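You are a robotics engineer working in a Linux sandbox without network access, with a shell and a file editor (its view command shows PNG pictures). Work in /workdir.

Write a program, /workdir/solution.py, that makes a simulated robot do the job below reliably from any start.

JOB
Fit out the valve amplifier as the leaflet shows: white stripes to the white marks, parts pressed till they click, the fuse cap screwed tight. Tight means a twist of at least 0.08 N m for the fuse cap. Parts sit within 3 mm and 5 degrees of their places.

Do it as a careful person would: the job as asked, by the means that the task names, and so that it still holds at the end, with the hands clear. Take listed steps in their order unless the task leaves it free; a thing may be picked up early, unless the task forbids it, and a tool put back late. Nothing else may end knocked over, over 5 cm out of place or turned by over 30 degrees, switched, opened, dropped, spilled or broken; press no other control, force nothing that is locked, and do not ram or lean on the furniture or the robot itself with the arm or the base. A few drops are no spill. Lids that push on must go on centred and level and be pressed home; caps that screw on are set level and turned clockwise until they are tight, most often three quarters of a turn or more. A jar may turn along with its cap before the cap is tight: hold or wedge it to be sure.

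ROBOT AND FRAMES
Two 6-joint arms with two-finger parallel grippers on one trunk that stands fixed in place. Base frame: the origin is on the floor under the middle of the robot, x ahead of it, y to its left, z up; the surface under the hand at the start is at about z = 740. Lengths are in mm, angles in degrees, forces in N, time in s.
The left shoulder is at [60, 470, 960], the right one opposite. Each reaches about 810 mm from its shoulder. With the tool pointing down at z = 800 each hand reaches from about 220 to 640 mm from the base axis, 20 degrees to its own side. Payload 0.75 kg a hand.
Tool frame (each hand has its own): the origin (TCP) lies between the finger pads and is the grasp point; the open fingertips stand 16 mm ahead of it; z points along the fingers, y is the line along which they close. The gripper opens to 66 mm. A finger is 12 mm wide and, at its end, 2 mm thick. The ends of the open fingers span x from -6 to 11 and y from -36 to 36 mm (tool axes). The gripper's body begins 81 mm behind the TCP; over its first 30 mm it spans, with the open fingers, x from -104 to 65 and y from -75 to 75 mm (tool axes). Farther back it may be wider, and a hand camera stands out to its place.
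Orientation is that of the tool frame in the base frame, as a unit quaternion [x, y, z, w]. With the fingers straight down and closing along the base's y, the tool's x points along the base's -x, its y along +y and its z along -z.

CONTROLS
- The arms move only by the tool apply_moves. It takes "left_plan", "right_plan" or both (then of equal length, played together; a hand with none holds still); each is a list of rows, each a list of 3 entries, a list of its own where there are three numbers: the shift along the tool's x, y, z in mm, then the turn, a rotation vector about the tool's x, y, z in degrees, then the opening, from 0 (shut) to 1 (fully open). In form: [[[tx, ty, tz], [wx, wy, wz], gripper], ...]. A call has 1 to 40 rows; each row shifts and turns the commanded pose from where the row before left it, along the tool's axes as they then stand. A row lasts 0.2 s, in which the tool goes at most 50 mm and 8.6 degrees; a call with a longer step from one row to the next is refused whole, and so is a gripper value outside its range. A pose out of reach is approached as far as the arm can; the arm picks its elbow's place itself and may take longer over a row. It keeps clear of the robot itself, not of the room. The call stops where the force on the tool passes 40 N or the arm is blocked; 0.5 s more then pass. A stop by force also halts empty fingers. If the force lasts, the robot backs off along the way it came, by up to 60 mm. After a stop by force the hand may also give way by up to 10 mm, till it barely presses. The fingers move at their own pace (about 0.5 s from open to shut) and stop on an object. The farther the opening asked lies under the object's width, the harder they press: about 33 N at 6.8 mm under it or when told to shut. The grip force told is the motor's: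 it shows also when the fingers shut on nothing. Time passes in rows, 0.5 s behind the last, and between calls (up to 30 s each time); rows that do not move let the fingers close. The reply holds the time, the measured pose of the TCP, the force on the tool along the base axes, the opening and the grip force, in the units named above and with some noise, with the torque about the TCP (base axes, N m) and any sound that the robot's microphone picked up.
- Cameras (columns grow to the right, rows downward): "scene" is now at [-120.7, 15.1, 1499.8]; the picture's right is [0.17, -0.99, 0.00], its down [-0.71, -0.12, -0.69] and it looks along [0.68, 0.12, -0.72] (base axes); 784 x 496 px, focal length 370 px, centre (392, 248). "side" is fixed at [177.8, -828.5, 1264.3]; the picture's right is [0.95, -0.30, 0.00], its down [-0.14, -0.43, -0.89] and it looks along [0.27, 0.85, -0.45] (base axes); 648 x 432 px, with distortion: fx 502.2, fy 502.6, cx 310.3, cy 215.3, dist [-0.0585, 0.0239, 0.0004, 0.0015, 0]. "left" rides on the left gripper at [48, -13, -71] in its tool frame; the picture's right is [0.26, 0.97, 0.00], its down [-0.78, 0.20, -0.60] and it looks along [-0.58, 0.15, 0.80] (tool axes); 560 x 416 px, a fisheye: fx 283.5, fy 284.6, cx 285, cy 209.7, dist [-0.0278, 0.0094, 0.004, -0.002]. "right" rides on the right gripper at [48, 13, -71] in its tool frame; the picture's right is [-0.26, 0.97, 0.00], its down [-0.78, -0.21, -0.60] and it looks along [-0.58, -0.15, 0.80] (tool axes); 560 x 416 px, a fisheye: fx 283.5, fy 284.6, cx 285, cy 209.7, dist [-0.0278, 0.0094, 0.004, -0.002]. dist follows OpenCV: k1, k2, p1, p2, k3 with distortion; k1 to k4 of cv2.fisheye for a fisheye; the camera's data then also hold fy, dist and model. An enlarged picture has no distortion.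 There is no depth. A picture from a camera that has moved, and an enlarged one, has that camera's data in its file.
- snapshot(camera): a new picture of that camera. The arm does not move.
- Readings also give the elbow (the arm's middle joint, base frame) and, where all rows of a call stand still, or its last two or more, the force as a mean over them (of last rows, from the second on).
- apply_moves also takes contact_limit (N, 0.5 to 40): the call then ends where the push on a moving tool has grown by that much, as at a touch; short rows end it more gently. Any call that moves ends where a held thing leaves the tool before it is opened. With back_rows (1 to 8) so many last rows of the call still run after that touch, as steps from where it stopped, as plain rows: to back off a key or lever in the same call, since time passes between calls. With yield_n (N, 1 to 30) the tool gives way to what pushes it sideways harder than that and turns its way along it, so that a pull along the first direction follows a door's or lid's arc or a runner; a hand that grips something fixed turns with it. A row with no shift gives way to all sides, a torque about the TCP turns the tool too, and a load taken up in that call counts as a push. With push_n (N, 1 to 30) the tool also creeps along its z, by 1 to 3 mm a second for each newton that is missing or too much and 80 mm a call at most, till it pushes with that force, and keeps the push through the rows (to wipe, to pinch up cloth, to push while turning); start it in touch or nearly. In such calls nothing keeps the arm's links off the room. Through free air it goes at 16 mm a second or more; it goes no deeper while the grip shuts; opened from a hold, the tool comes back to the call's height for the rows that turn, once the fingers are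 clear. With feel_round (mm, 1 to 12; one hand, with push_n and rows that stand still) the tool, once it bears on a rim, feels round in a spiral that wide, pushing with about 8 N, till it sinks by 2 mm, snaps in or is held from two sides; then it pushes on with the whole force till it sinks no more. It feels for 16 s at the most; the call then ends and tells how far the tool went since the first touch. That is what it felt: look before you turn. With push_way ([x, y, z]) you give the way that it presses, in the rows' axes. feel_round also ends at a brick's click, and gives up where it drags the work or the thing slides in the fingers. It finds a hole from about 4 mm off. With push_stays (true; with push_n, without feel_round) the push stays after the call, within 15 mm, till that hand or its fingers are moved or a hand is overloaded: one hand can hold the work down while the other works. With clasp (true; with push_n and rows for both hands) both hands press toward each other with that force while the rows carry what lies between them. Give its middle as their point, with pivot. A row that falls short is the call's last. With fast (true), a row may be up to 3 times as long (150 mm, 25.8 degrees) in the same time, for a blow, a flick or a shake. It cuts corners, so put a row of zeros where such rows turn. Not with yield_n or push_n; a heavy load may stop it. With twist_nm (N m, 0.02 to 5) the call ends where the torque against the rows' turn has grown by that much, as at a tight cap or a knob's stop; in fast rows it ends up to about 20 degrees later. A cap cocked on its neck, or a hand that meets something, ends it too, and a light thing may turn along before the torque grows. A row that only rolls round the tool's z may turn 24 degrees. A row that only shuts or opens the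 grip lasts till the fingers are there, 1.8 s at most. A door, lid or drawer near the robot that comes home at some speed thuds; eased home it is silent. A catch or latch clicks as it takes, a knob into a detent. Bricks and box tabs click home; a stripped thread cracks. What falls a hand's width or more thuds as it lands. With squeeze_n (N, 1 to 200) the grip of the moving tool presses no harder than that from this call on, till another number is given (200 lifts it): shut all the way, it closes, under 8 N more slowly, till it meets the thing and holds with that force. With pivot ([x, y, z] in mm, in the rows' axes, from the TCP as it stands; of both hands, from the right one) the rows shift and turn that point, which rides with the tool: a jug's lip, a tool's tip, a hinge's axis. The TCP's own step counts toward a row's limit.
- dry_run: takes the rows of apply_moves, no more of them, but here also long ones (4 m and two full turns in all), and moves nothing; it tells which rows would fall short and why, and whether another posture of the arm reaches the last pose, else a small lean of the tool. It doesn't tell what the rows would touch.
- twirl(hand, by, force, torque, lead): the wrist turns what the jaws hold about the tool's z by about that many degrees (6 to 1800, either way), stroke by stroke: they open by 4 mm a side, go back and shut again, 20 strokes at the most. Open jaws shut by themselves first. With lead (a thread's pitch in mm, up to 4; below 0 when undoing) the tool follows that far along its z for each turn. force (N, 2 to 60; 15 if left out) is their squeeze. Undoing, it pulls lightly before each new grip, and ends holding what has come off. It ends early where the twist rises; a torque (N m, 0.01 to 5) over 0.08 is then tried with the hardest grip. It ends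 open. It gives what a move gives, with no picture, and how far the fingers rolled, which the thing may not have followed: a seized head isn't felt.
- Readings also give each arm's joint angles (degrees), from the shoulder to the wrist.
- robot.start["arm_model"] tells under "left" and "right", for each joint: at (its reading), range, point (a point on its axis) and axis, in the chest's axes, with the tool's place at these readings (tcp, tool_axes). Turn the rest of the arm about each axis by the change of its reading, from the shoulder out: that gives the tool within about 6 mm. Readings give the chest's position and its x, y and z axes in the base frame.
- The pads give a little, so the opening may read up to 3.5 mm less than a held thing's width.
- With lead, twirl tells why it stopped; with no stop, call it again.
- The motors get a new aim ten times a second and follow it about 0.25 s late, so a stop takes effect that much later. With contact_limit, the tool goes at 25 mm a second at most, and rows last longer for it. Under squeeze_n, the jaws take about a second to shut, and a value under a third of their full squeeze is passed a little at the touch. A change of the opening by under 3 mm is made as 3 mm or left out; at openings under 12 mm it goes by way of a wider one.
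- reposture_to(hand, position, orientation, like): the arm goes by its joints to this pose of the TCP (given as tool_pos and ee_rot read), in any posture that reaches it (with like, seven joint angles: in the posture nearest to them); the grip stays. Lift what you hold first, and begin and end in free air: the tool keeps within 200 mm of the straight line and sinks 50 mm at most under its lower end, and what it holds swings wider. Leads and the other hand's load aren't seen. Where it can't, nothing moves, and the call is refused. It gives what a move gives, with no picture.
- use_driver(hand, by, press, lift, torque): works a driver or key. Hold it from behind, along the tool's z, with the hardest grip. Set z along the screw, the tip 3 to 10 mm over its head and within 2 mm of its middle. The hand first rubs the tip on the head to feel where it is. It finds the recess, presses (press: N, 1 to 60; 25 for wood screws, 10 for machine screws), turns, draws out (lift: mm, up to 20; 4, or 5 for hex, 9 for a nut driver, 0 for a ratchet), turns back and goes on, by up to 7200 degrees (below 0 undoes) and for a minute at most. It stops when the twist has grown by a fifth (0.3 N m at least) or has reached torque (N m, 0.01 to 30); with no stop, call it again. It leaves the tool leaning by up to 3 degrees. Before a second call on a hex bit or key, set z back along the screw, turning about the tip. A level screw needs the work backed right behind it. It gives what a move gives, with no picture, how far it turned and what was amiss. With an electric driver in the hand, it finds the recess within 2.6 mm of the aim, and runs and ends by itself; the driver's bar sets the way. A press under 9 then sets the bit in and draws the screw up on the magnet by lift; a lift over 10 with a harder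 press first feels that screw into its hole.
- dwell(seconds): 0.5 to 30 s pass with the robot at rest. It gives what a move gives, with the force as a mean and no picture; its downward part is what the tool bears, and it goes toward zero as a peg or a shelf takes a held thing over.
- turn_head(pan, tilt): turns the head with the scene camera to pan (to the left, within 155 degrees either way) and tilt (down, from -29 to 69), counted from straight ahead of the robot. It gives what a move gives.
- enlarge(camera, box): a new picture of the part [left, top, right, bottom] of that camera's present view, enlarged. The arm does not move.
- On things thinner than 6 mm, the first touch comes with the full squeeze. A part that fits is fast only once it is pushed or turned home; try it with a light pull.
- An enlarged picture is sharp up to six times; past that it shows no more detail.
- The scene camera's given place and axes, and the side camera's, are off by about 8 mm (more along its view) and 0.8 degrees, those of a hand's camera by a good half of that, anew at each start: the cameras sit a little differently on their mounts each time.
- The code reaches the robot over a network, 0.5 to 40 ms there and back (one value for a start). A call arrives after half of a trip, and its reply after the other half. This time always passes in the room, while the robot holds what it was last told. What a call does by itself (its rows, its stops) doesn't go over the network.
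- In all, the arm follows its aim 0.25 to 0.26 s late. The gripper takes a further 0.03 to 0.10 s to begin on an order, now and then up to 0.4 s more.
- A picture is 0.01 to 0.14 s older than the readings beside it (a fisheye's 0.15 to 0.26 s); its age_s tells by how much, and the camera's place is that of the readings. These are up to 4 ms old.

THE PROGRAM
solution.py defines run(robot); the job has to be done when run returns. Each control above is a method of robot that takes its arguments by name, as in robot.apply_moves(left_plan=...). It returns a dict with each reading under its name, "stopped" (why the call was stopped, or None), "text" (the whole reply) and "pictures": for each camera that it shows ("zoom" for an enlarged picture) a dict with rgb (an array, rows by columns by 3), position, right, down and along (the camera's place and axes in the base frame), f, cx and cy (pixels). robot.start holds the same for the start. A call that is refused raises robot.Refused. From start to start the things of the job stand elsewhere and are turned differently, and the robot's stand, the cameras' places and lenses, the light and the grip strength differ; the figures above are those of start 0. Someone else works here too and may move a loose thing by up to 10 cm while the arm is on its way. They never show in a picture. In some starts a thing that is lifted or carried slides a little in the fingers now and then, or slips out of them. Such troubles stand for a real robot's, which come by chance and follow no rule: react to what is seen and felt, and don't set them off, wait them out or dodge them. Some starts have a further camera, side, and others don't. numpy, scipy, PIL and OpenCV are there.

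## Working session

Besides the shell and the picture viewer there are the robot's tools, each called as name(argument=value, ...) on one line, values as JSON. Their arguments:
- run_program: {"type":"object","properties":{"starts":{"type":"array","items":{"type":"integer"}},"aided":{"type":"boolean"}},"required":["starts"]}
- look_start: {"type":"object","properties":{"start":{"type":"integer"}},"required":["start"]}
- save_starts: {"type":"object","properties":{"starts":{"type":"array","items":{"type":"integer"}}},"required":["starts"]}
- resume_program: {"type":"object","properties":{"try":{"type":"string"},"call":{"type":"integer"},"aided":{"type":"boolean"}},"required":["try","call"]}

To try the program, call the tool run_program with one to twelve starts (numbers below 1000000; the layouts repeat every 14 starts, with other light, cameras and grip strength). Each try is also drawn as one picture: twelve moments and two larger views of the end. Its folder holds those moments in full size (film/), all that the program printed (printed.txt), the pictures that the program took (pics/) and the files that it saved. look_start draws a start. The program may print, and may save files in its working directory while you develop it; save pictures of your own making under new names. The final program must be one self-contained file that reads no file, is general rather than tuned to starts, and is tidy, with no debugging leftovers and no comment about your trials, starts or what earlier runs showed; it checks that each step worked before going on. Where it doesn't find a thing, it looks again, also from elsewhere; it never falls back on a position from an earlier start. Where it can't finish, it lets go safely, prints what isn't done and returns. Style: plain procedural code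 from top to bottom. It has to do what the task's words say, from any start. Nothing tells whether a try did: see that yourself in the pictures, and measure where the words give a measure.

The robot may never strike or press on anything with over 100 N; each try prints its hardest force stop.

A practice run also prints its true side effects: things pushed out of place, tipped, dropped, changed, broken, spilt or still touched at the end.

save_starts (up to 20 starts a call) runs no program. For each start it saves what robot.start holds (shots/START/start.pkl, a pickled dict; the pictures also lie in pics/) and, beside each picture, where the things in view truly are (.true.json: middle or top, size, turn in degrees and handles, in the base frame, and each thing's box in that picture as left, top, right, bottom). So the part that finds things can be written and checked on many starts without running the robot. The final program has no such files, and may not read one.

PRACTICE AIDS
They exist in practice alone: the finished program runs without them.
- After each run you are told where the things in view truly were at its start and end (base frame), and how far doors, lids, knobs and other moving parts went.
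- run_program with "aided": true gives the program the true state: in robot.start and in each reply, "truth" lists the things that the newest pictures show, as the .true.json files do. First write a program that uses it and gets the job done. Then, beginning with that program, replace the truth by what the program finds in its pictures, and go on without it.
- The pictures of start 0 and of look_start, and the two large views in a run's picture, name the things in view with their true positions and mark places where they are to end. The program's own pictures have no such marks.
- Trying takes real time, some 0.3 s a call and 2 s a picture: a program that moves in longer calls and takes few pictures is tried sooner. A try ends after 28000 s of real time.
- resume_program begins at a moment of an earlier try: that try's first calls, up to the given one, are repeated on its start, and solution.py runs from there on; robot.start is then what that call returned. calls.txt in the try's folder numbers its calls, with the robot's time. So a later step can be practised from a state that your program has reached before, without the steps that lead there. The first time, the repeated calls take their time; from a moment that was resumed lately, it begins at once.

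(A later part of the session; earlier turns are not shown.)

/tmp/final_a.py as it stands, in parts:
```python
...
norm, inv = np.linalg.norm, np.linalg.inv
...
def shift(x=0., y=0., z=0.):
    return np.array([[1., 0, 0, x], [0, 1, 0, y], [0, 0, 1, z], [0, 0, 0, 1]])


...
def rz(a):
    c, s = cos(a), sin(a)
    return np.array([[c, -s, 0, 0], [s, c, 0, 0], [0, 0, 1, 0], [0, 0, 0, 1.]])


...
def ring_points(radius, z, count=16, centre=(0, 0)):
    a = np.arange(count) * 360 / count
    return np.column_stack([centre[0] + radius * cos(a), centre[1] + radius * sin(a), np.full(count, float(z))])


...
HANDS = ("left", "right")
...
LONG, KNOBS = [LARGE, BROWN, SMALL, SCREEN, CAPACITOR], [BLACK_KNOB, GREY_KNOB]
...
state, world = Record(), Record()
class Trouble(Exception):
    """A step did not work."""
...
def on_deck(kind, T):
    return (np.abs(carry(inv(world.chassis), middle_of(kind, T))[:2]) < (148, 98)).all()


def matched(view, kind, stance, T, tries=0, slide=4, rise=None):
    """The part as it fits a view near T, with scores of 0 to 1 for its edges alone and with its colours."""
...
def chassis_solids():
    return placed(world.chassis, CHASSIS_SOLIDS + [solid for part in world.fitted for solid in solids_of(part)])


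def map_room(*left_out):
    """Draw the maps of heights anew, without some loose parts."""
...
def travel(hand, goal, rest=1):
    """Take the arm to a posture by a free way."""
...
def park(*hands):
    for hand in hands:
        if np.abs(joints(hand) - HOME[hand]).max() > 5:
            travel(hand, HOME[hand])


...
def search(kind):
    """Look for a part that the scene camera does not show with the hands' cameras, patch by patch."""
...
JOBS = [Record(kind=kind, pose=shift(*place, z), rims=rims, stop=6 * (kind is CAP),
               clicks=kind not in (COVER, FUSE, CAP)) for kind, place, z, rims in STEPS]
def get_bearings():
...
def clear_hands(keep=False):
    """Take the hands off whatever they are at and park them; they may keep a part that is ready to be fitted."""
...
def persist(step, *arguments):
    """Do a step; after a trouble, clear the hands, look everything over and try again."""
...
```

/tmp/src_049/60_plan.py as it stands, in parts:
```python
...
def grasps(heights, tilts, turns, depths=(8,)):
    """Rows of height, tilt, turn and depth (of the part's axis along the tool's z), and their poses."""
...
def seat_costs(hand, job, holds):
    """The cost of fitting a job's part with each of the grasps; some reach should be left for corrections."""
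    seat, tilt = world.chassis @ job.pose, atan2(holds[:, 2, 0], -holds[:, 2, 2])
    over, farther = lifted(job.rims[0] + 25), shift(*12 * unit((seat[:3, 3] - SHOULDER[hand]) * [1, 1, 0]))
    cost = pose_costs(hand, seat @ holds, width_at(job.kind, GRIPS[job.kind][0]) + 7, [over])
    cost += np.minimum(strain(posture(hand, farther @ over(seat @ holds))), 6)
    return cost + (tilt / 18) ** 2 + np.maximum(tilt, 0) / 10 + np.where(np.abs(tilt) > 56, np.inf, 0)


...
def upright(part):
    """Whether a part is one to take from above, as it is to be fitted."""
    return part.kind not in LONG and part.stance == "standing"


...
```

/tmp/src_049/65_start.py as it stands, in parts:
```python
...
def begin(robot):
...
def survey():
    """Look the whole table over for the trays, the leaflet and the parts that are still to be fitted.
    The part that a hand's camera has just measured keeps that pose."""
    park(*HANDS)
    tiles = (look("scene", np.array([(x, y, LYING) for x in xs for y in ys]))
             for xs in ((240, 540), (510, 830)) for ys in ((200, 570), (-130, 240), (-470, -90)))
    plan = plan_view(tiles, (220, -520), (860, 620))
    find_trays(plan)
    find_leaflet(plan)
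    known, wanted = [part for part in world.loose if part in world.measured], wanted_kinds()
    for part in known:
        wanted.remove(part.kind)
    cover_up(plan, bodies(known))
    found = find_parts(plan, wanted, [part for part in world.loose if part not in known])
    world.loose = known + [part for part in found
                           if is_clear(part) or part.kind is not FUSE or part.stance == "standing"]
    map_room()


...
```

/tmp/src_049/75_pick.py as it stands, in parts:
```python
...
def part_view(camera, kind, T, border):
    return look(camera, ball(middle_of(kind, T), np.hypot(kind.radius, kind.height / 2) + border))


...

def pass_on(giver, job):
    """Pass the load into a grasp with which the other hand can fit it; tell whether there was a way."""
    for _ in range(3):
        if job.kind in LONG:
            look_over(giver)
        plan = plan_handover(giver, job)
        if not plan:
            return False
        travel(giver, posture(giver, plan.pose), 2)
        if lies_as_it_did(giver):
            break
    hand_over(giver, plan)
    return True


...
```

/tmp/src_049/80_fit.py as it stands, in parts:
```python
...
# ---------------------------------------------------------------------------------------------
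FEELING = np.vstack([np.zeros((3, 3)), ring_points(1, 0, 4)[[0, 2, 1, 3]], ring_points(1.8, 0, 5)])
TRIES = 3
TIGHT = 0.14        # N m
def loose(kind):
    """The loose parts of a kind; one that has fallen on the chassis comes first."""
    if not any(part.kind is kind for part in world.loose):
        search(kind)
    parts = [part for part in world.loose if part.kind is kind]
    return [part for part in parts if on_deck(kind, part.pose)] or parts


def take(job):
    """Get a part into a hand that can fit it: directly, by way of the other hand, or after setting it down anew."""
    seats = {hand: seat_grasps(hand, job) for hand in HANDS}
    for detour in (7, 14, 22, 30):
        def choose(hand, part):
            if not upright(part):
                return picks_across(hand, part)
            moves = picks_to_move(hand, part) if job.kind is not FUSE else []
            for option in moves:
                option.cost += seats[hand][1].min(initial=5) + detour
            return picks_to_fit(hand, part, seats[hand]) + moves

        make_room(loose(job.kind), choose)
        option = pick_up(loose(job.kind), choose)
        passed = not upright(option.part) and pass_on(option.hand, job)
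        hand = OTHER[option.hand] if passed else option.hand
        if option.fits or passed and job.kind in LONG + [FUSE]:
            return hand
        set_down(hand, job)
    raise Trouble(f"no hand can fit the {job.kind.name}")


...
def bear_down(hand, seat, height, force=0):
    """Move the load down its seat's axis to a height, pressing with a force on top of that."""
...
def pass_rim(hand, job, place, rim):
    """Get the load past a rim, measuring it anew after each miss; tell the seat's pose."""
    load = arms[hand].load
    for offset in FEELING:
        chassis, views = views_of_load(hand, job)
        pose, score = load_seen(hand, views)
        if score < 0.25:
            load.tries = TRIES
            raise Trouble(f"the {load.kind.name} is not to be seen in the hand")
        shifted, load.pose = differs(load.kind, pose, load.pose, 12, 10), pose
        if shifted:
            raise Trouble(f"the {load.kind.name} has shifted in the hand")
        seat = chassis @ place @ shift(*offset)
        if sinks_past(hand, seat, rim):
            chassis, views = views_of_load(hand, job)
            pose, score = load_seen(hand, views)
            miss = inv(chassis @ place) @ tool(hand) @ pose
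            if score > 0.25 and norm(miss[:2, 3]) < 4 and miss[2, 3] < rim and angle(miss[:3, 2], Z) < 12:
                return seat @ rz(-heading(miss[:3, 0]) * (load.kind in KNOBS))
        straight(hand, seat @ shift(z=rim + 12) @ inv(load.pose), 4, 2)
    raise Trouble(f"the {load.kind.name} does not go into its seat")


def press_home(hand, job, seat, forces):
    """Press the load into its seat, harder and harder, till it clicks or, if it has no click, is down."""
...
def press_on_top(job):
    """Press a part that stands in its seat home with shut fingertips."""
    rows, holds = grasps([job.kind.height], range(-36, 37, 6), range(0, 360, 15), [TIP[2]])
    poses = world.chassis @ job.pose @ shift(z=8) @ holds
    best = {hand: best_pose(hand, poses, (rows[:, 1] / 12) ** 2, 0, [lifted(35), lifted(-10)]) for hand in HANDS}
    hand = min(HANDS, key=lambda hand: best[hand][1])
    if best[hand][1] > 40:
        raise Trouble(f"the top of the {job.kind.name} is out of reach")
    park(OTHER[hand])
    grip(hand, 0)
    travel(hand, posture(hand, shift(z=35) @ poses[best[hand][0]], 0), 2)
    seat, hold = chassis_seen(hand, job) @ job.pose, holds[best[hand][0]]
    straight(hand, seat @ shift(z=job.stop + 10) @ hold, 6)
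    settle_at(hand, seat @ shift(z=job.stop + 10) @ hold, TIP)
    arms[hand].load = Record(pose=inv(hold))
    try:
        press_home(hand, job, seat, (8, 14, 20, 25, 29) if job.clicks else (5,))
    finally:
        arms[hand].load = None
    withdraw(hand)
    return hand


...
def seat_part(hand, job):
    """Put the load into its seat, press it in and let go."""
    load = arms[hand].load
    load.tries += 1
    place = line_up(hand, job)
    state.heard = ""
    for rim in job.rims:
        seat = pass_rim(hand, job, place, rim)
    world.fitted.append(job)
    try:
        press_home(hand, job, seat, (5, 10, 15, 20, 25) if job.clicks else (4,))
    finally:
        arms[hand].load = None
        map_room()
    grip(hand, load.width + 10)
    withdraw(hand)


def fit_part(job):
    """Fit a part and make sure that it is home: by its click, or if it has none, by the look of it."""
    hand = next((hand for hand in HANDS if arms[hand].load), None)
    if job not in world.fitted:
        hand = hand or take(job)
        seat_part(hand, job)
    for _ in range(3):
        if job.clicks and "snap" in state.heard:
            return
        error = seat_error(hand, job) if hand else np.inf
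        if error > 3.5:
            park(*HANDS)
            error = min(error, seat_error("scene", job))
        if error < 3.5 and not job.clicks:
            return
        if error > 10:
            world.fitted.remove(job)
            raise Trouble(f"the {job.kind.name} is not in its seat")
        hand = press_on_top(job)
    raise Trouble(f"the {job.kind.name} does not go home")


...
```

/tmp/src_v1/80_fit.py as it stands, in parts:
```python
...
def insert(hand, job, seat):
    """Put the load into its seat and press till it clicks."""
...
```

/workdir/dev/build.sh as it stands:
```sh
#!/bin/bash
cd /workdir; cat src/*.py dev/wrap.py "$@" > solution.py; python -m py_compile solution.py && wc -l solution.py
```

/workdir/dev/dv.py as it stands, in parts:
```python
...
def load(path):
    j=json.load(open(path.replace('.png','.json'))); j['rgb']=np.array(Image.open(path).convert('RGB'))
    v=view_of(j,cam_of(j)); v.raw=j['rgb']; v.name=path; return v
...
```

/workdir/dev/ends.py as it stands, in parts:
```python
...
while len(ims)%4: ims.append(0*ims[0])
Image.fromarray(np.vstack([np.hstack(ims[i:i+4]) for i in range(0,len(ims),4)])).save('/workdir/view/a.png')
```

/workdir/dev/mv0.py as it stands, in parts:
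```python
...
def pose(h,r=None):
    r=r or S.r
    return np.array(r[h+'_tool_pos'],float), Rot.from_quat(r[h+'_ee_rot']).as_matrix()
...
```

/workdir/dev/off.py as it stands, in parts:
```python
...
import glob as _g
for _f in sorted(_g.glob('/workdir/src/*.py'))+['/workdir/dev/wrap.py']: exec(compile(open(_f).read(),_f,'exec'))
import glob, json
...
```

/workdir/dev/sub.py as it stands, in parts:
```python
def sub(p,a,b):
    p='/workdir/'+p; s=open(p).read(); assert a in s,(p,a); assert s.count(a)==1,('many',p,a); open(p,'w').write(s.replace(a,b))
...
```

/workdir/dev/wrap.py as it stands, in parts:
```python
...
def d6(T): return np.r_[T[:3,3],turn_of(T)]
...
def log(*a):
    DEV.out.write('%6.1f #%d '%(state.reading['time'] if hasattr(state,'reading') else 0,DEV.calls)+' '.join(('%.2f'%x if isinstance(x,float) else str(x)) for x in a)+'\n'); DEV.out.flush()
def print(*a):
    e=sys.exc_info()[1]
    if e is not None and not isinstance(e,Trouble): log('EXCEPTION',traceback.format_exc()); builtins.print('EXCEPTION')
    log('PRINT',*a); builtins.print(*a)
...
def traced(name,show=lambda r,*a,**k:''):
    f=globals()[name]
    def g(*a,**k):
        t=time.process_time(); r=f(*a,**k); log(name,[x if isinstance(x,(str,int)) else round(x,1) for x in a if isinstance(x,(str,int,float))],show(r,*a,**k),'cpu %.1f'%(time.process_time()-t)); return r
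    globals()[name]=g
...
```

```bash
cd /workdir; cat > dev/ps.py <<'EOF'
import sys,cv2,numpy as np,glob
run,start,ids=sys.argv[1].split(':'); w=int(sys.argv[2]) if len(sys.argv)>2 else 420; cols=int(sys.argv[3]) if len(sys.argv)>3 else 4
ims=[]
for i in ids.split(','):
    f=glob.glob('/workdir/runs/%s_start%s/pics/%03d_*.png'%(run,start,int(i)))[0]; im=cv2.imread(f); s=w/im.shape[1]
    im=cv2.resize(im,None,fx=s,fy=s,interpolation=cv2.INTER_AREA); cv2.putText(im,i,(4,18),0,.6,(0,255,255),2); ims.append(im)
H=max(i.shape[0] for i in ims); M=np.zeros((H*((len(ims)+cols-1)//cols),w*cols,3),np.uint8)
for k,i in enumerate(ims): M[k//cols*H:k//cols*H+i.shape[0],k%cols*w:k%cols*w+i.shape[1]]=i[:,:w]
cv2.imwrite('/workdir/view/a.png',M)
EOF
python dev/ps.py 051:337:377,387,390,393,394,395,404,405,406,417,421,632 450 4
```

```text
(no output)
```

View /workdir/view/a.png

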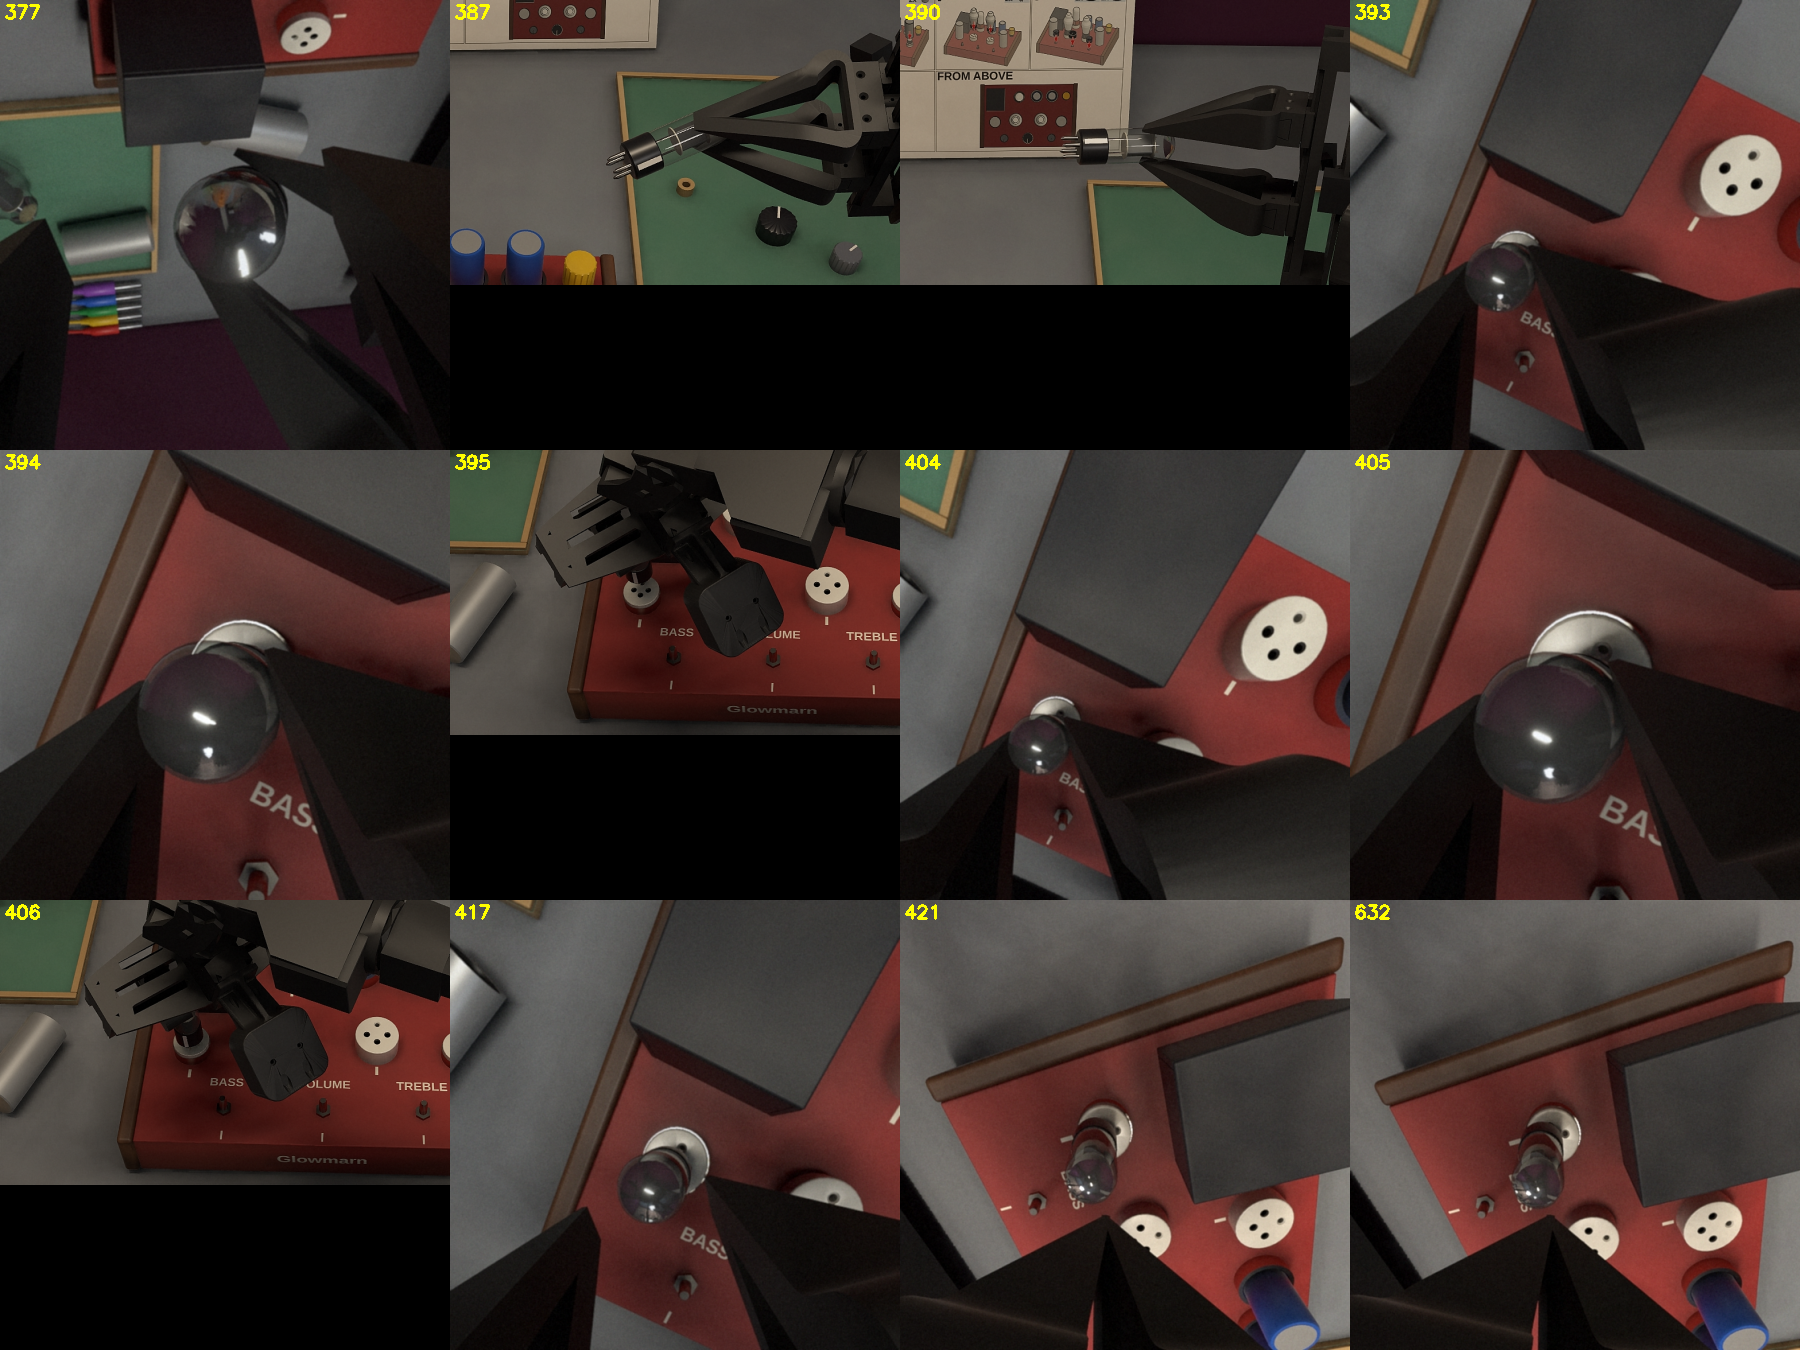

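```bash
cd /workdir; cat dev/ends.py; python dev/ends.py 051; cp view/a.png view/ends051.png
```

```text
import sys,glob,numpy as np,cv2
from PIL import Image
ims=[]
for d in sorted(glob.glob('/workdir/runs/%s_start*'%sys.argv[1])):
    im=np.array(Image.open(sorted(glob.glob(d+'/film/11_*'))[0]).convert('RGB'))
    r,g,b=im.astype(float).transpose(2,0,1)
    red=((r>1.9*g)&(r>1.9*b)&(r>70)&(g<1.35*b+8)).astype(np.uint8); red[:int(im.shape[0]*.42)]=0
    red=cv2.morphologyEx(red,cv2.MORPH_CLOSE,np.ones((15,15),np.uint8))
    n,l,s,c=cv2.connectedComponentsWithStats(red); k=1+np.argmax(s[1:,4]); x,y=c[k].astype(int)
    c=im[max(y-85,0):y+65,max(x-85,0):x+85]; c=cv2.resize(c,(425,375),interpolation=cv2.INTER_CUBIC)
    cv2.putText(c,d.split('start')[1],(5,22),0,0.8,(255,255,0),2); ims.append(c)
while len(ims)%4: ims.append(0*ims[0])
Image.fromarray(np.vstack([np.hstack(ims[i:i+4]) for i in range(0,len(ims),4)])).save('/workdir/view/a.png')
```

View /workdir/view/ends051.png

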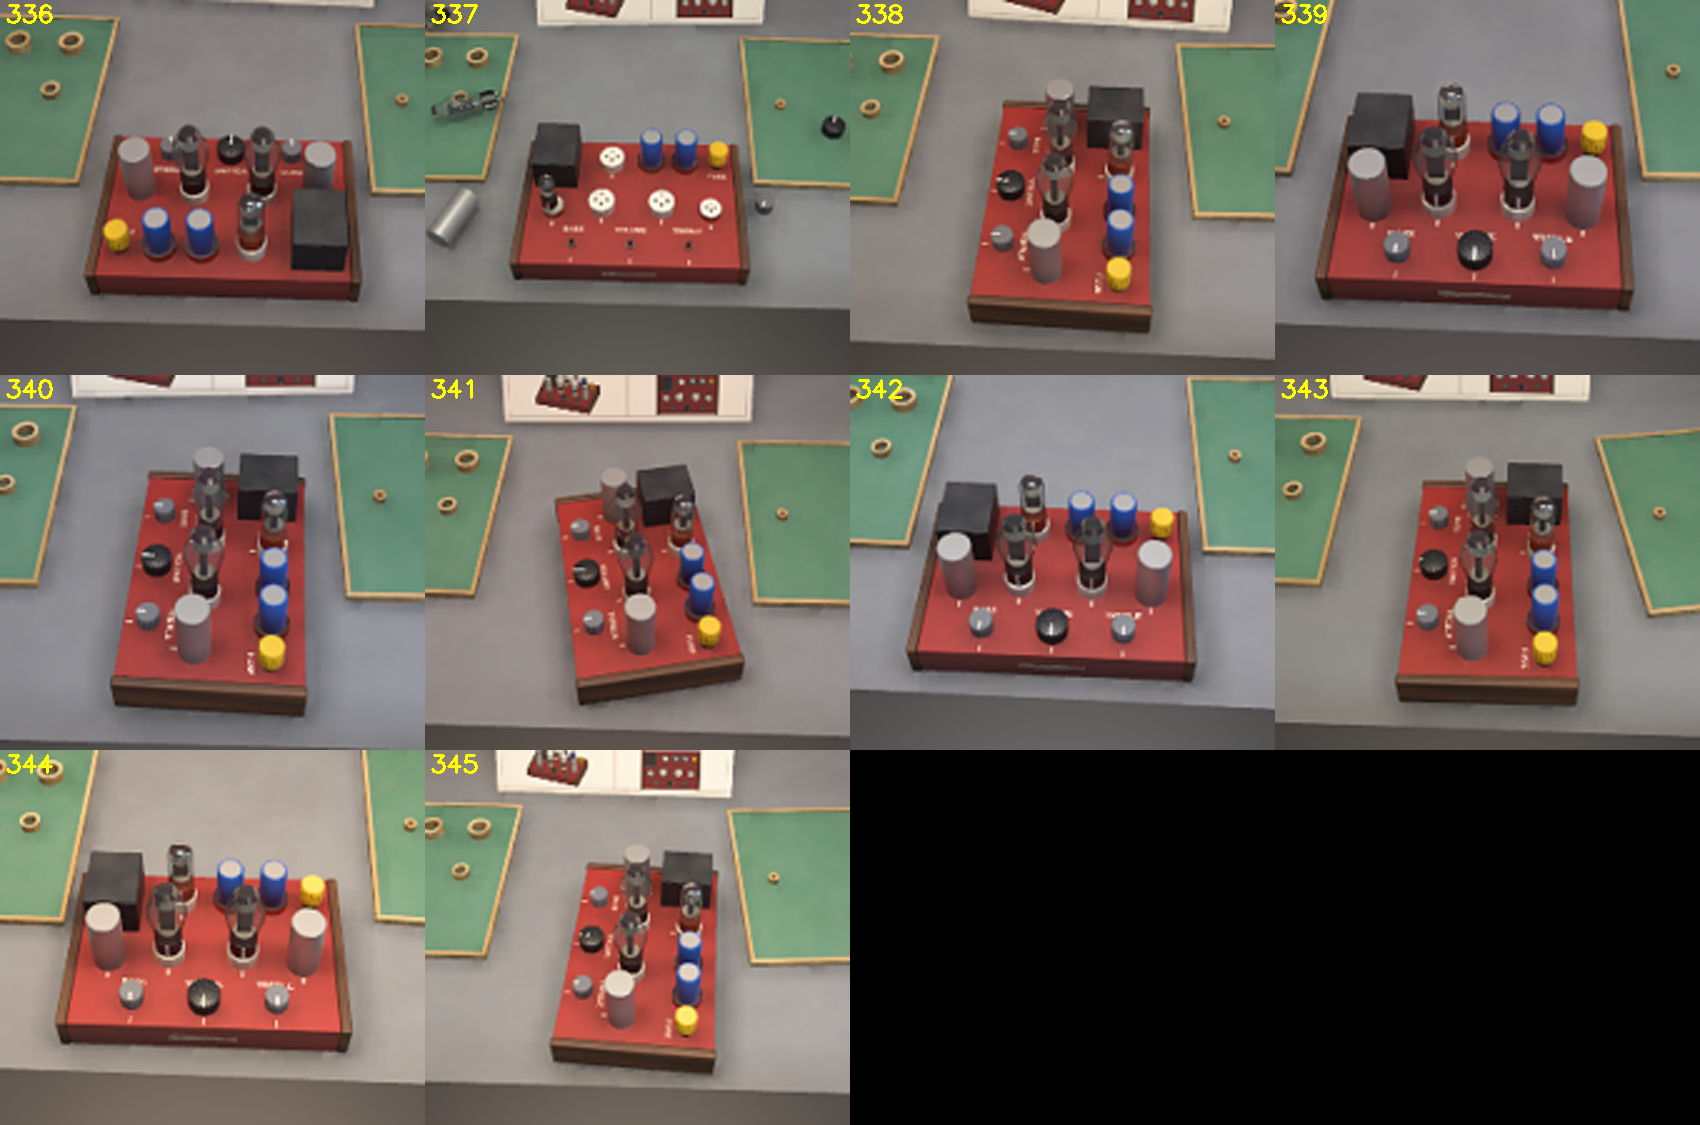

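```bash
cd /workdir; grep -n reposture runs/051_start338/calls.txt | tr '\n' ';'; echo; python - <<'EOF'
import glob,json,numpy as np
fs=sorted(glob.glob('/workdir/runs/051_start338/pics/*_zoom.json'),key=lambda f:int(f.split('/')[-1].split('_')[0]))
last=None;out=[]
for f in fs:
    d=json.load(open(f));n=int(f.split('/')[-1].split('_')[0])
    if d['position'][2]>1400: continue
    p=np.array(d['position'])
    if last is None or np.linalg.norm(p-last)>45: out.append([n,p.round().astype(int).tolist(),0])
    out[-1][2]+=1; last=p
print(' '.join('%d%s x%d;'%tuple(o) for o in out if o[2]>4))
EOF
```

```text
1:1 0.8 s reposture_to;2:2 1.5 s reposture_to;70:70 134.7 s reposture_to;330:330 491.9 s reposture_to;338:338 499.9 s reposture_to;
116[479, -110, 944] x29; 290[257, 5, 937] x5; 318[239, -61, 931] x6; 511[428, -6, 922] x18; 796[435, -96, 972] x72; 1372[423, 8, 980] x16; 1496[439, 80, 998] x6; 1558[249, 6, 1018] x27; 1771[418, -42, 960] x48; 2196[310, -14, 971] x6;
```

```bash
cd /workdir; python - <<'EOF'
import glob,json,numpy as np
for s in (338,339,341,344,342):
    fs=sorted(glob.glob('/workdir/runs/051_start%d/pics/*_zoom.json'%s),key=lambda f:int(f.split('/')[-1].split('_')[0]))
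    last=None;out=[]
    for f in fs:
        d=json.load(open(f));n=int(f.split('/')[-1].split('_')[0])
        if d['position'][2]>1400: continue
        p=np.array(d['position'])
        if last is None or np.linalg.norm(p-last)>45: out.append([n,p.round().astype(int).tolist(),0,int(np.degrees(np.arccos(-d['along'][2]))),[]])
        out[-1][2]+=1; out[-1][4].append(n); last=p
    for o in out:
        if o[2]>6: print(s,o[:4],o[4][:6])
EOF
```

```text
338 [116, [479, -110, 944], 29, 60] [116, 117, 126, 127, 129, 130]
338 [511, [428, -6, 922], 18, 64] [511, 512, 523, 524, 536, 537]
338 [796, [435, -96, 972], 72, 45] [796, 797, 808, 809, 820, 821]
338 [1372, [423, 8, 980], 16, 70] [1372, 1373, 1382, 1383, 1386, 1387]
338 [1558, [249, 6, 1018], 27, 41] [1558, 1559, 1567, 1568, 1570, 1571]
338 [1771, [418, -42, 960], 48, 62] [1771, 1772, 1783, 1784, 1795, 1796]
339 [127, [476, 159, 941], 9, 69] [127, 128, 136, 137, 139, 140]
339 [520, [351, 14, 942], 28, 59] [520, 521, 532, 533, 544, 545]
341 [123, [504, 81, 929], 9, 72] [123, 124, 133, 134, 136, 137]
341 [884, [326, 30, 909], 72, 43] [884, 885, 896, 897, 908, 909]
344 [139, [324, 120, 942], 9, 63] [139, 140, 148, 149, 151, 152]
344 [381, [307, 125, 966], 28, 7] [381, 382, 396, 397, 419, 420]
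342 [137, [475, 176, 941], 45, 67] [137, 138, 146, 147, 149, 150]
```

```bash
cd /workdir; ls runs/051_start338/pics/*.png | xargs -n1 basename | awk -F_ '($1>780&&$1<812)||($1>1755&&$1<1775)||($1>498&&$1<515){printf "%s ",$1}'; echo; python dev/ps.py 051:338:511,512,513,796,797,798,1771,1772,1773,1558,1559,1560 400 3; cp view/a.png view/b.png; python dev/ps.py 051:341:884,885,886,896,897,898 400 3; cp view/a.png view/c.png;  python dev/ps.py 051:339:520,521,522 400 3; cp view/a.png view/d.png; python dev/ps.py 051:344:381,382,383 400 3; python - <<'EOF'
import cv2,numpy as np
b,c,d,a=[cv2.imread('/workdir/view/%s.png'%n) for n in 'bcda']
r=np.vstack([c,d,a]); cv2.imwrite('/workdir/view/a.png',cv2.resize(np.hstack([b,r]),None,fx=.8,fy=.8,interpolation=cv2.INTER_AREA))
EOF
```

```text
1756 1767 1769 1771 1772 1773 507 509 511 512 513 790 792 796 797 798 808 809 810 
```

View /workdir/view/a.png

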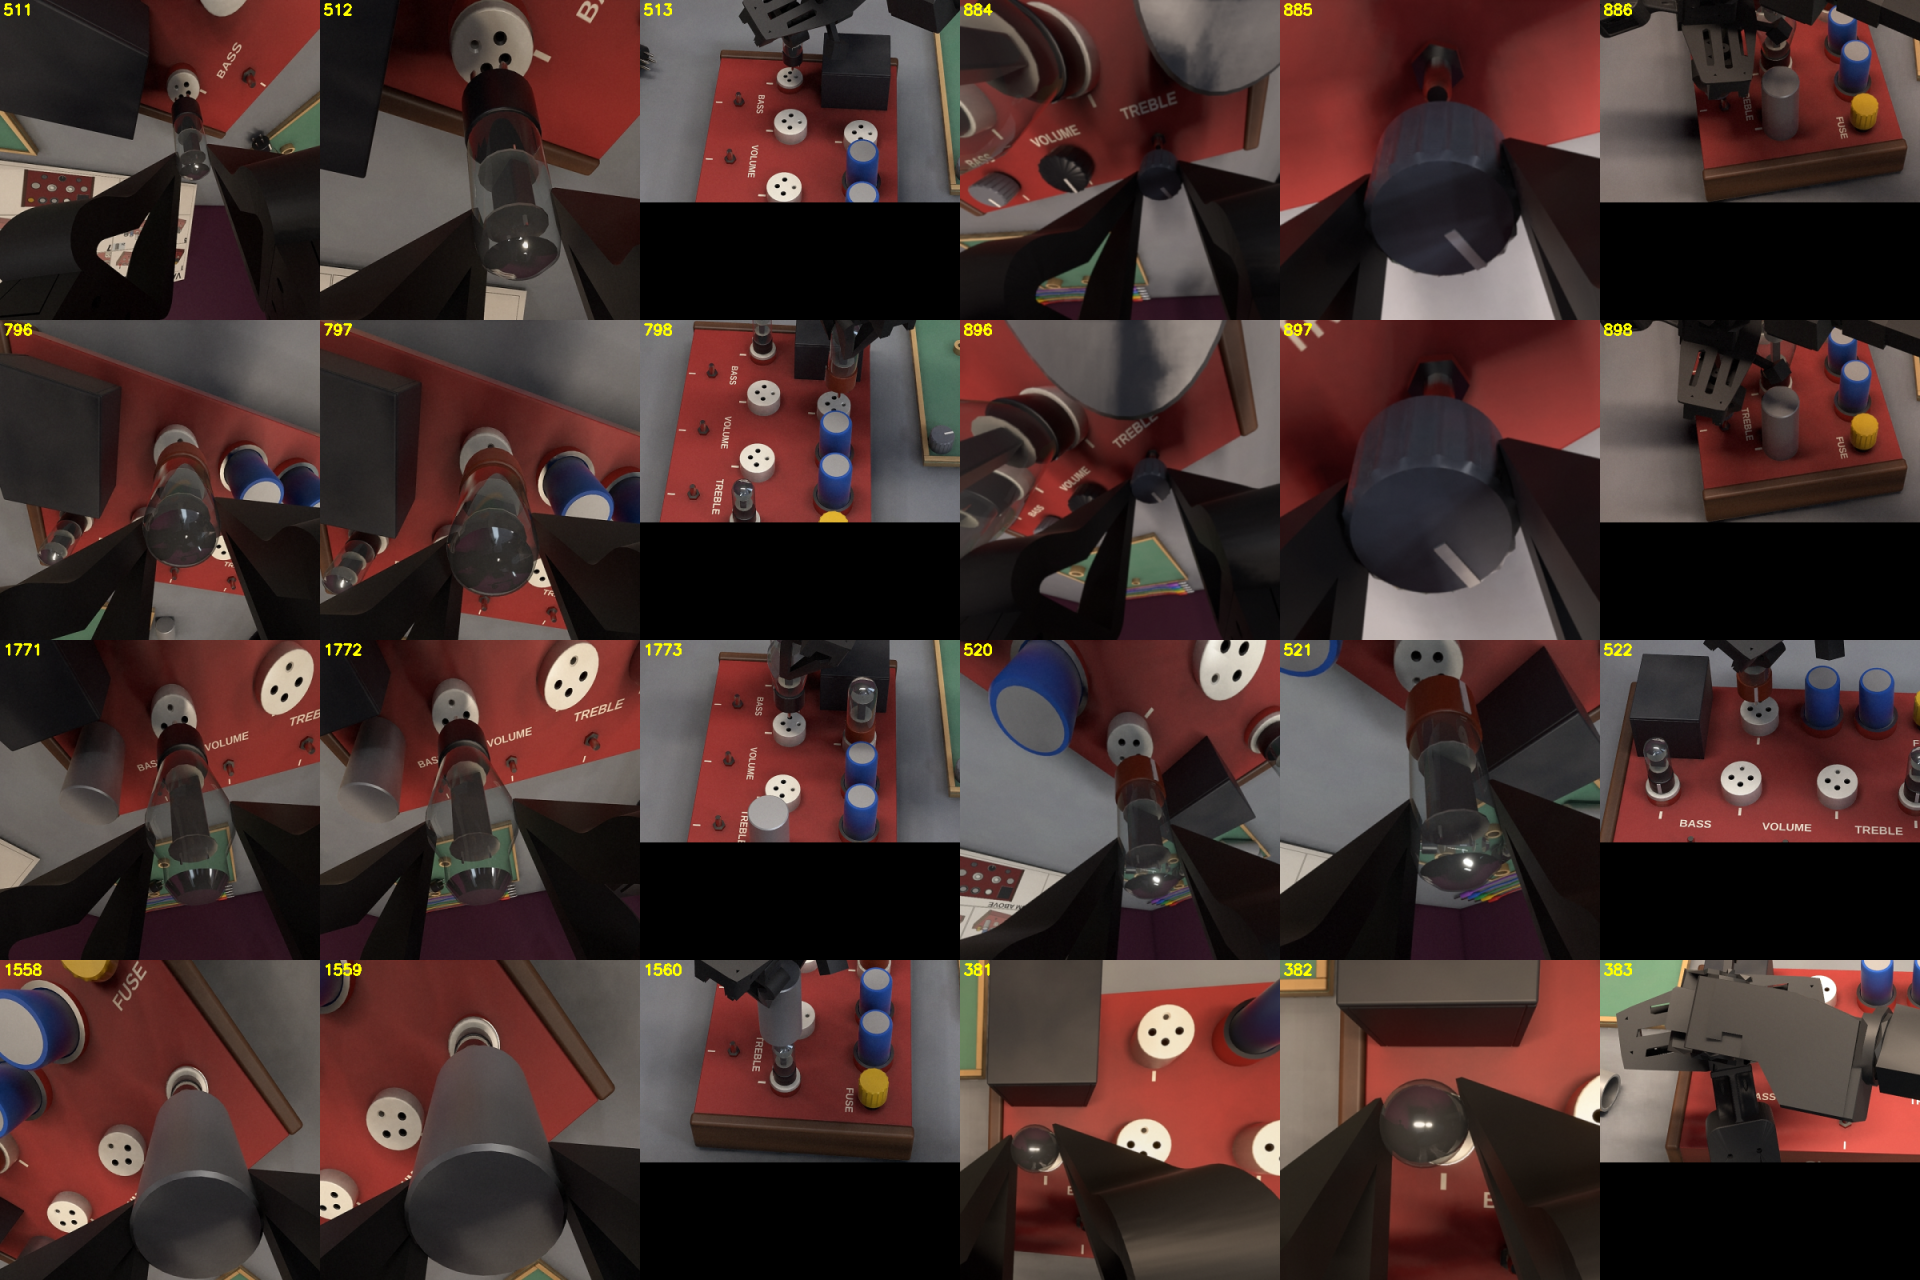

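```bash
cd /workdir; python - <<'EOF'
import glob,re
for f in sorted(glob.glob('/workdir/runs/04[0-7]_start*/out.txt')+glob.glob('/workdir/runs/050_start*/out.txt')):
    L=open(f).read().splitlines(); job=''
    for i,l in enumerate(L):
        m=re.search(r'==== JOB (\d+ \w+)',l)
        if m: job=m[1]
        if ' press_on_top ' in l:
            j=i; hs=[]
            while j>0 and 'seat_error' not in L[j]:
                m=re.search(r'bear_down .*?\(array\(\[\s*(\S+),\s+(\S+),\s+(\S+),',L[j])
                if m: hs.append(m[3])
                j-=1
            print(f.split('/')[-2],job,re.sub(r'cpu.*','',L[j].split('seat_error')[1]),hs[::-1],'snap' in L[i-1] or 'snap' in L[i-2] or 'snap' in L[i-3])
        if re.search('TROUBLE.*(not in its seat|does not go home)',l): print('   !!',f.split('/')[-2],l[:110])
EOF
```

```text
045_start300 11 large  ['scene'] 1.59  ['1.6', '1.8', '0.7', '0.9'] True
045_start302 5 small  ['scene'] 1.70  ['1.3', '0.2', '0.3'] True
045_start308 6 small  ['scene'] 1.47  ['2.1', '0.9'] True
046_start313 9 screen  ['right'] 0.51  ['1.7', '0.5', '0.9'] True
047_start320 7 brown  ['right'] 2.32  ['0.2', '-0.1', '-0.9'] True
047_start328 8 screen  ['right'] 0.60  ['1.9', '0.7'] True
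```

```bash
cd /workdir; python - <<'EOF'
import glob,re,collections
h=collections.defaultdict(list)
for f in sorted(glob.glob('/workdir/runs/04[5-7]_start*/out.txt')+glob.glob('/workdir/runs/050_start*/out.txt')):
    for l in open(f):
        m=re.search(r'==== JOB \d+ (\w+)',l)
        if m: job=m[1]
        m=re.search(r"plan_handover \['(\w+)'\] \('z\d+ t(-?\d+) turn(-?\d+)', 'cost ([\d.]+)'",l)
        if m: h[job].append((float(m[4]),int(m[2])))
        if 'plan_handover' in l and 'None' in l: h[job+' none'].append((0,0))
for k,v in h.items(): print(k,len(v),sorted(x for x in v if x[0]>9))
EOF
cp -r src /tmp/src_051
python - <<'EOF'
import sys; sys.path.insert(0,'/workdir/dev')
from sub import *
sub('src/60_plan.py','''    """The cost of fitting a job's part with each of the grasps; some reach should be left for corrections."""
''','''    """The cost of fitting a job's part with each of the grasps. Some reach should be left for corrections, and the
    hand's camera should not look straight down a valve, whose top would hide its base."""
''')
sub('src/60_plan.py','''    return cost + (tilt / 18) ** 2 + np.maximum(tilt, 0) / 10 +''','''    cost += 8 * (tilt > 26) * bool(job.kind.pins)
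    return cost + (tilt / 18) ** 2 + np.maximum(tilt, 0) / 10 +''')
sub('src/60_plan.py','''    return part.kind not in LONG and part.stance == "standing"''','''    return part.stance == "standing" and (part.kind not in LONG or on_deck(part.kind, part.pose))''')
sub('src/75_pick.py','''def pass_on(giver, job):
    """Pass the load into a grasp with which the other hand can fit it; tell whether there was a way."""''','''def pass_on(giver, job, limit):
    """Pass the load into a grasp with which the other hand can fit it; tell whether there was a way so cheap."""''')
sub('src/75_pick.py','''        if not plan:
            return False
        travel(giver''','''        if not plan or plan.cost > limit:
            return False
        travel(giver''')
sub('src/80_fit.py','pass_on(option.hand, job)','pass_on(option.hand, job, 6 + detour if job.kind.pins else np.inf)')
sub('src/80_fit.py','''FEELING = np.vstack([np.zeros((3, 3)), ring_points(1, 0, 4)[[0, 2, 1, 3]], ring_points(1.8, 0, 5)])
''','''# Where a seat is felt for, one try after another: the shift in x and y, and a valve's turn.
FEELING = np.vstack([np.outer((0, 0, 4, -4), Z), ring_points(1, 0, 4)[[0, 2, 1, 3]], np.outer((8, -8), Z),
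                     ring_points(1.8, 0, 5)])
''')
sub('src/80_fit.py','''    for offset in FEELING:''','''    for x, y, turn in FEELING:''')
sub('src/80_fit.py','''chassis @ place @ shift(*offset)''','''chassis @ place @ shift(x, y) @ rz(turn * bool(load.kind.pins))''')
sub('src/80_fit.py','''    """Press a part that stands in its seat home with shut fingertips."""''','''    """Press a part that stands in its seat home with shut fingertips, unless they feel that it stands on the rim."""''')
sub('src/80_fit.py','''    try:
        press_home(hand, job, seat, (8, 14, 20, 25, 29) if job.clicks else (5,))
''','''    try:
        if bear_down(hand, seat, job.stop + 3, 3) < job.stop + 6:
            press_home(hand, job, seat, (8, 14, 20, 25, 29) if job.clicks else (5,))
''')
sub('src/80_fit.py','''    state.heard = ""
    for rim''','''    state.heard, job.presses = "", 0
    for rim''')
sub('src/80_fit.py','''def fit_part(job):
''','''def count_as_loose(job):
    """Take note that a part is not in its seat, and where it is if it stands on the seat's rim."""
    world.fitted.remove(job)
    park(*HANDS)
    T = world.chassis @ job.pose @ shift(z=job.rims[-1])
    view = part_view("scene", job.kind, T, 45)
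    view.covers += chassis_solids()
    part = matched(view, job.kind, "standing", T, 5, 3, 3)
    if part.edges > 0.4:
        world.loose.append(part)
        world.measured = [part]
    map_room()


def fit_part(job):
''')
sub('src/80_fit.py','''    for _ in range(3):
        if job.clicks and "snap" in state.heard:
            return
        error =''','''    while not (job.clicks and "snap" in state.heard):
        error =''')
sub('src/80_fit.py','''        if error > 10:
            world.fitted.remove(job)
            raise Trouble(f"the {job.kind.name} is not in its seat")
        hand = press_on_top(job)
    raise Trouble(f"the {job.kind.name} does not go home")
''','''        if error > 10 or job.presses == TRIES:
            count_as_loose(job)
            raise Trouble(f"the {job.kind.name} is not in its seat")
        job.presses += 1
        hand = press_on_top(job)
''')
sub('src/65_start.py','''    The part that a hand's camera has just measured keeps that pose."""''','''    The part that has just been measured closely keeps that pose."""''')
EOF
diff -r /tmp/src_051 src | head -150
```

```text
capacitor 79 []
small 85 [(9.6, 36), (10.6, -30), (10.7, 24), (11.2, -30), (11.2, -30), (12.8, 36), (13.3, 42)]
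brown 38 [(9.5, 30), (9.6, 36), (10.4, 36), (12.1, 42)]
screen 78 [(16.4, 30)]
large 87 [(12.2, 42)]
screen none 4 []
large none 3 []
small none 6 []
brown none 3 []
diff -r /tmp/src_051/60_plan.py src/60_plan.py
63c63,64
<     """The cost of fitting a job's part with each of the grasps; some reach should be left for corrections."""
---
>     """The cost of fitting a job's part with each of the grasps. Some reach should be left for corrections, and the
>     hand's camera should not look straight down a valve, whose top would hide its base."""
67a69
>     cost += 8 * (tilt > 26) * bool(job.kind.pins)
115c117
<     return part.kind not in LONG and part.stance == "standing"
---
>     return part.stance == "standing" and (part.kind not in LONG or on_deck(part.kind, part.pose))
diff -r /tmp/src_051/65_start.py src/65_start.py
127c127
<     The part that a hand's camera has just measured keeps that pose."""
---
>     The part that has just been measured closely keeps that pose."""
diff -r /tmp/src_051/75_pick.py src/75_pick.py
358,359c358,359
< def pass_on(giver, job):
<     """Pass the load into a grasp with which the other hand can fit it; tell whether there was a way."""
---
> def pass_on(giver, job, limit):
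>     """Pass the load into a grasp with which the other hand can fit it; tell whether there was a way so cheap."""
364c364
<         if not plan:
---
>         if not plan or plan.cost > limit:
diff -r /tmp/src_051/80_fit.py src/80_fit.py
6c6,8
< FEELING = np.vstack([np.zeros((3, 3)), ring_points(1, 0, 4)[[0, 2, 1, 3]], ring_points(1.8, 0, 5)])
---
> # Where a seat is felt for, one try after another: the shift in x and y, and a valve's turn.
> FEELING = np.vstack([np.outer((0, 0, 4, -4), Z), ring_points(1, 0, 4)[[0, 2, 1, 3]], np.outer((8, -8), Z),
>                      ring_points(1.8, 0, 5)])
33c35
<         passed = not upright(option.part) and pass_on(option.hand, job)
---
>         passed = not upright(option.part) and pass_on(option.hand, job, 6 + detour if job.kind.pins else np.inf)
116c118
<     for offset in FEELING:
---
>     for x, y, turn in FEELING:
125c127
<         seat = chassis @ place @ shift(*offset)
---
>         seat = chassis @ place @ shift(x, y) @ rz(turn * bool(load.kind.pins))
147c149
<     """Press a part that stands in its seat home with shut fingertips."""
---
>     """Press a part that stands in its seat home with shut fingertips, unless they feel that it stands on the rim."""
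162c164,165
<         press_home(hand, job, seat, (8, 14, 20, 25, 29) if job.clicks else (5,))
---
>         if bear_down(hand, seat, job.stop + 3, 3) < job.stop + 6:
>             press_home(hand, job, seat, (8, 14, 20, 25, 29) if job.clicks else (5,))
184c187
<     state.heard = ""
---
>     state.heard, job.presses = "", 0
196a200,213
> def count_as_loose(job):
>     """Take note that a part is not in its seat, and where it is if it stands on the seat's rim."""
>     world.fitted.remove(job)
>     park(*HANDS)
>     T = world.chassis @ job.pose @ shift(z=job.rims[-1])
>     view = part_view("scene", job.kind, T, 45)
>     view.covers += chassis_solids()
>     part = matched(view, job.kind, "standing", T, 5, 3, 3)
>     if part.edges > 0.4:
>         world.loose.append(part)
>         world.measured = [part]
>     map_room()
> 
> 
203,205c220
<     for _ in range(3):
<         if job.clicks and "snap" in state.heard:
<             return
---
>     while not (job.clicks and "snap" in state.heard):
212,213c227,228
<         if error > 10:
<             world.fitted.remove(job)
---
>         if error > 10 or job.presses == TRIES:
>             count_as_loose(job)
214a230
>         job.presses += 1
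216d231
<     raise Trouble(f"the {job.kind.name} does not go home")
```

```bash
cd /workdir; python - <<'EOF'
import sys; sys.path.insert(0,'/workdir/dev')
from sub import *
sub('src/80_fit.py','''        if bear_down(hand, seat, job.stop + 3, 3) < job.stop + 6:
            press_home(''','''        if bear_down(hand, seat, job.stop + 3, 3) > job.stop + 6:
            job.presses = TRIES
        else:
            press_home(''')
EOF
cat > dev/r1.py <<'EOF'
traced('count_as_loose',lambda r,j:[(p.kind.name,p.pose[:3,3],round(p.edges,2)) for p in world.measured])
@session
def run(robot):
    begin(robot)
    world.fitted=list(JOBS[:6]); JOBS[5].presses=0
    get_bearings()
    log('chassis',d6(world.chassis))
    for job in JOBS[5:6]:
        persist(fit_part,job)
    clear_hands()
EOF
sh dev/build.sh dev/tr.py dev/r1.py; grep -n "def begin" -A12 src/65_start.py | head -14
```

```text
2949 solution.py
9:def begin(robot):
10-    state.robot, state.heard, state.lenses = robot, "", robot.start["pictures"]
11-    world.fitted, world.loose, world.measured, world.refuted, world.trays = [], [], [], [], []
12-    world.heights = [np.full(MAP_SIZE, TABLE)] * len(MARGINS)
13-    for hand in HANDS:
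14-        arms[hand] = Record(offsets=np.zeros(7), mount=MOUNT[hand], trim=np.zeros((2, 6)), opening=OPENING, load=None)
15-    note(robot.start)
16-    for hand in HANDS:
17-        reset_aim(hand)
18-    go_home()
19-
20-
21-def go_home():
```

```bash
cd /workdir; sed -i "s/^    world.fitted=list(JOBS\[:6\])/    state.lenses={c:robot.snapshot(camera=c)['pictures'][c] for c in ('scene','left','right')}\n    world.fitted=list(JOBS[:6])/" dev/r1.py; cat dev/r1.py; sh dev/build.sh dev/tr.py dev/r1.py
```

```text
traced('count_as_loose',lambda r,j:[(p.kind.name,p.pose[:3,3],round(p.edges,2)) for p in world.measured])
@session
def run(robot):
    begin(robot)
    state.lenses={c:robot.snapshot(camera=c)['pictures'][c] for c in ('scene','left','right')}
    world.fitted=list(JOBS[:6]); JOBS[5].presses=0
    get_bearings()
    log('chassis',d6(world.chassis))
    for job in JOBS[5:6]:
        persist(fit_part,job)
    clear_hands()
2950 solution.py
```

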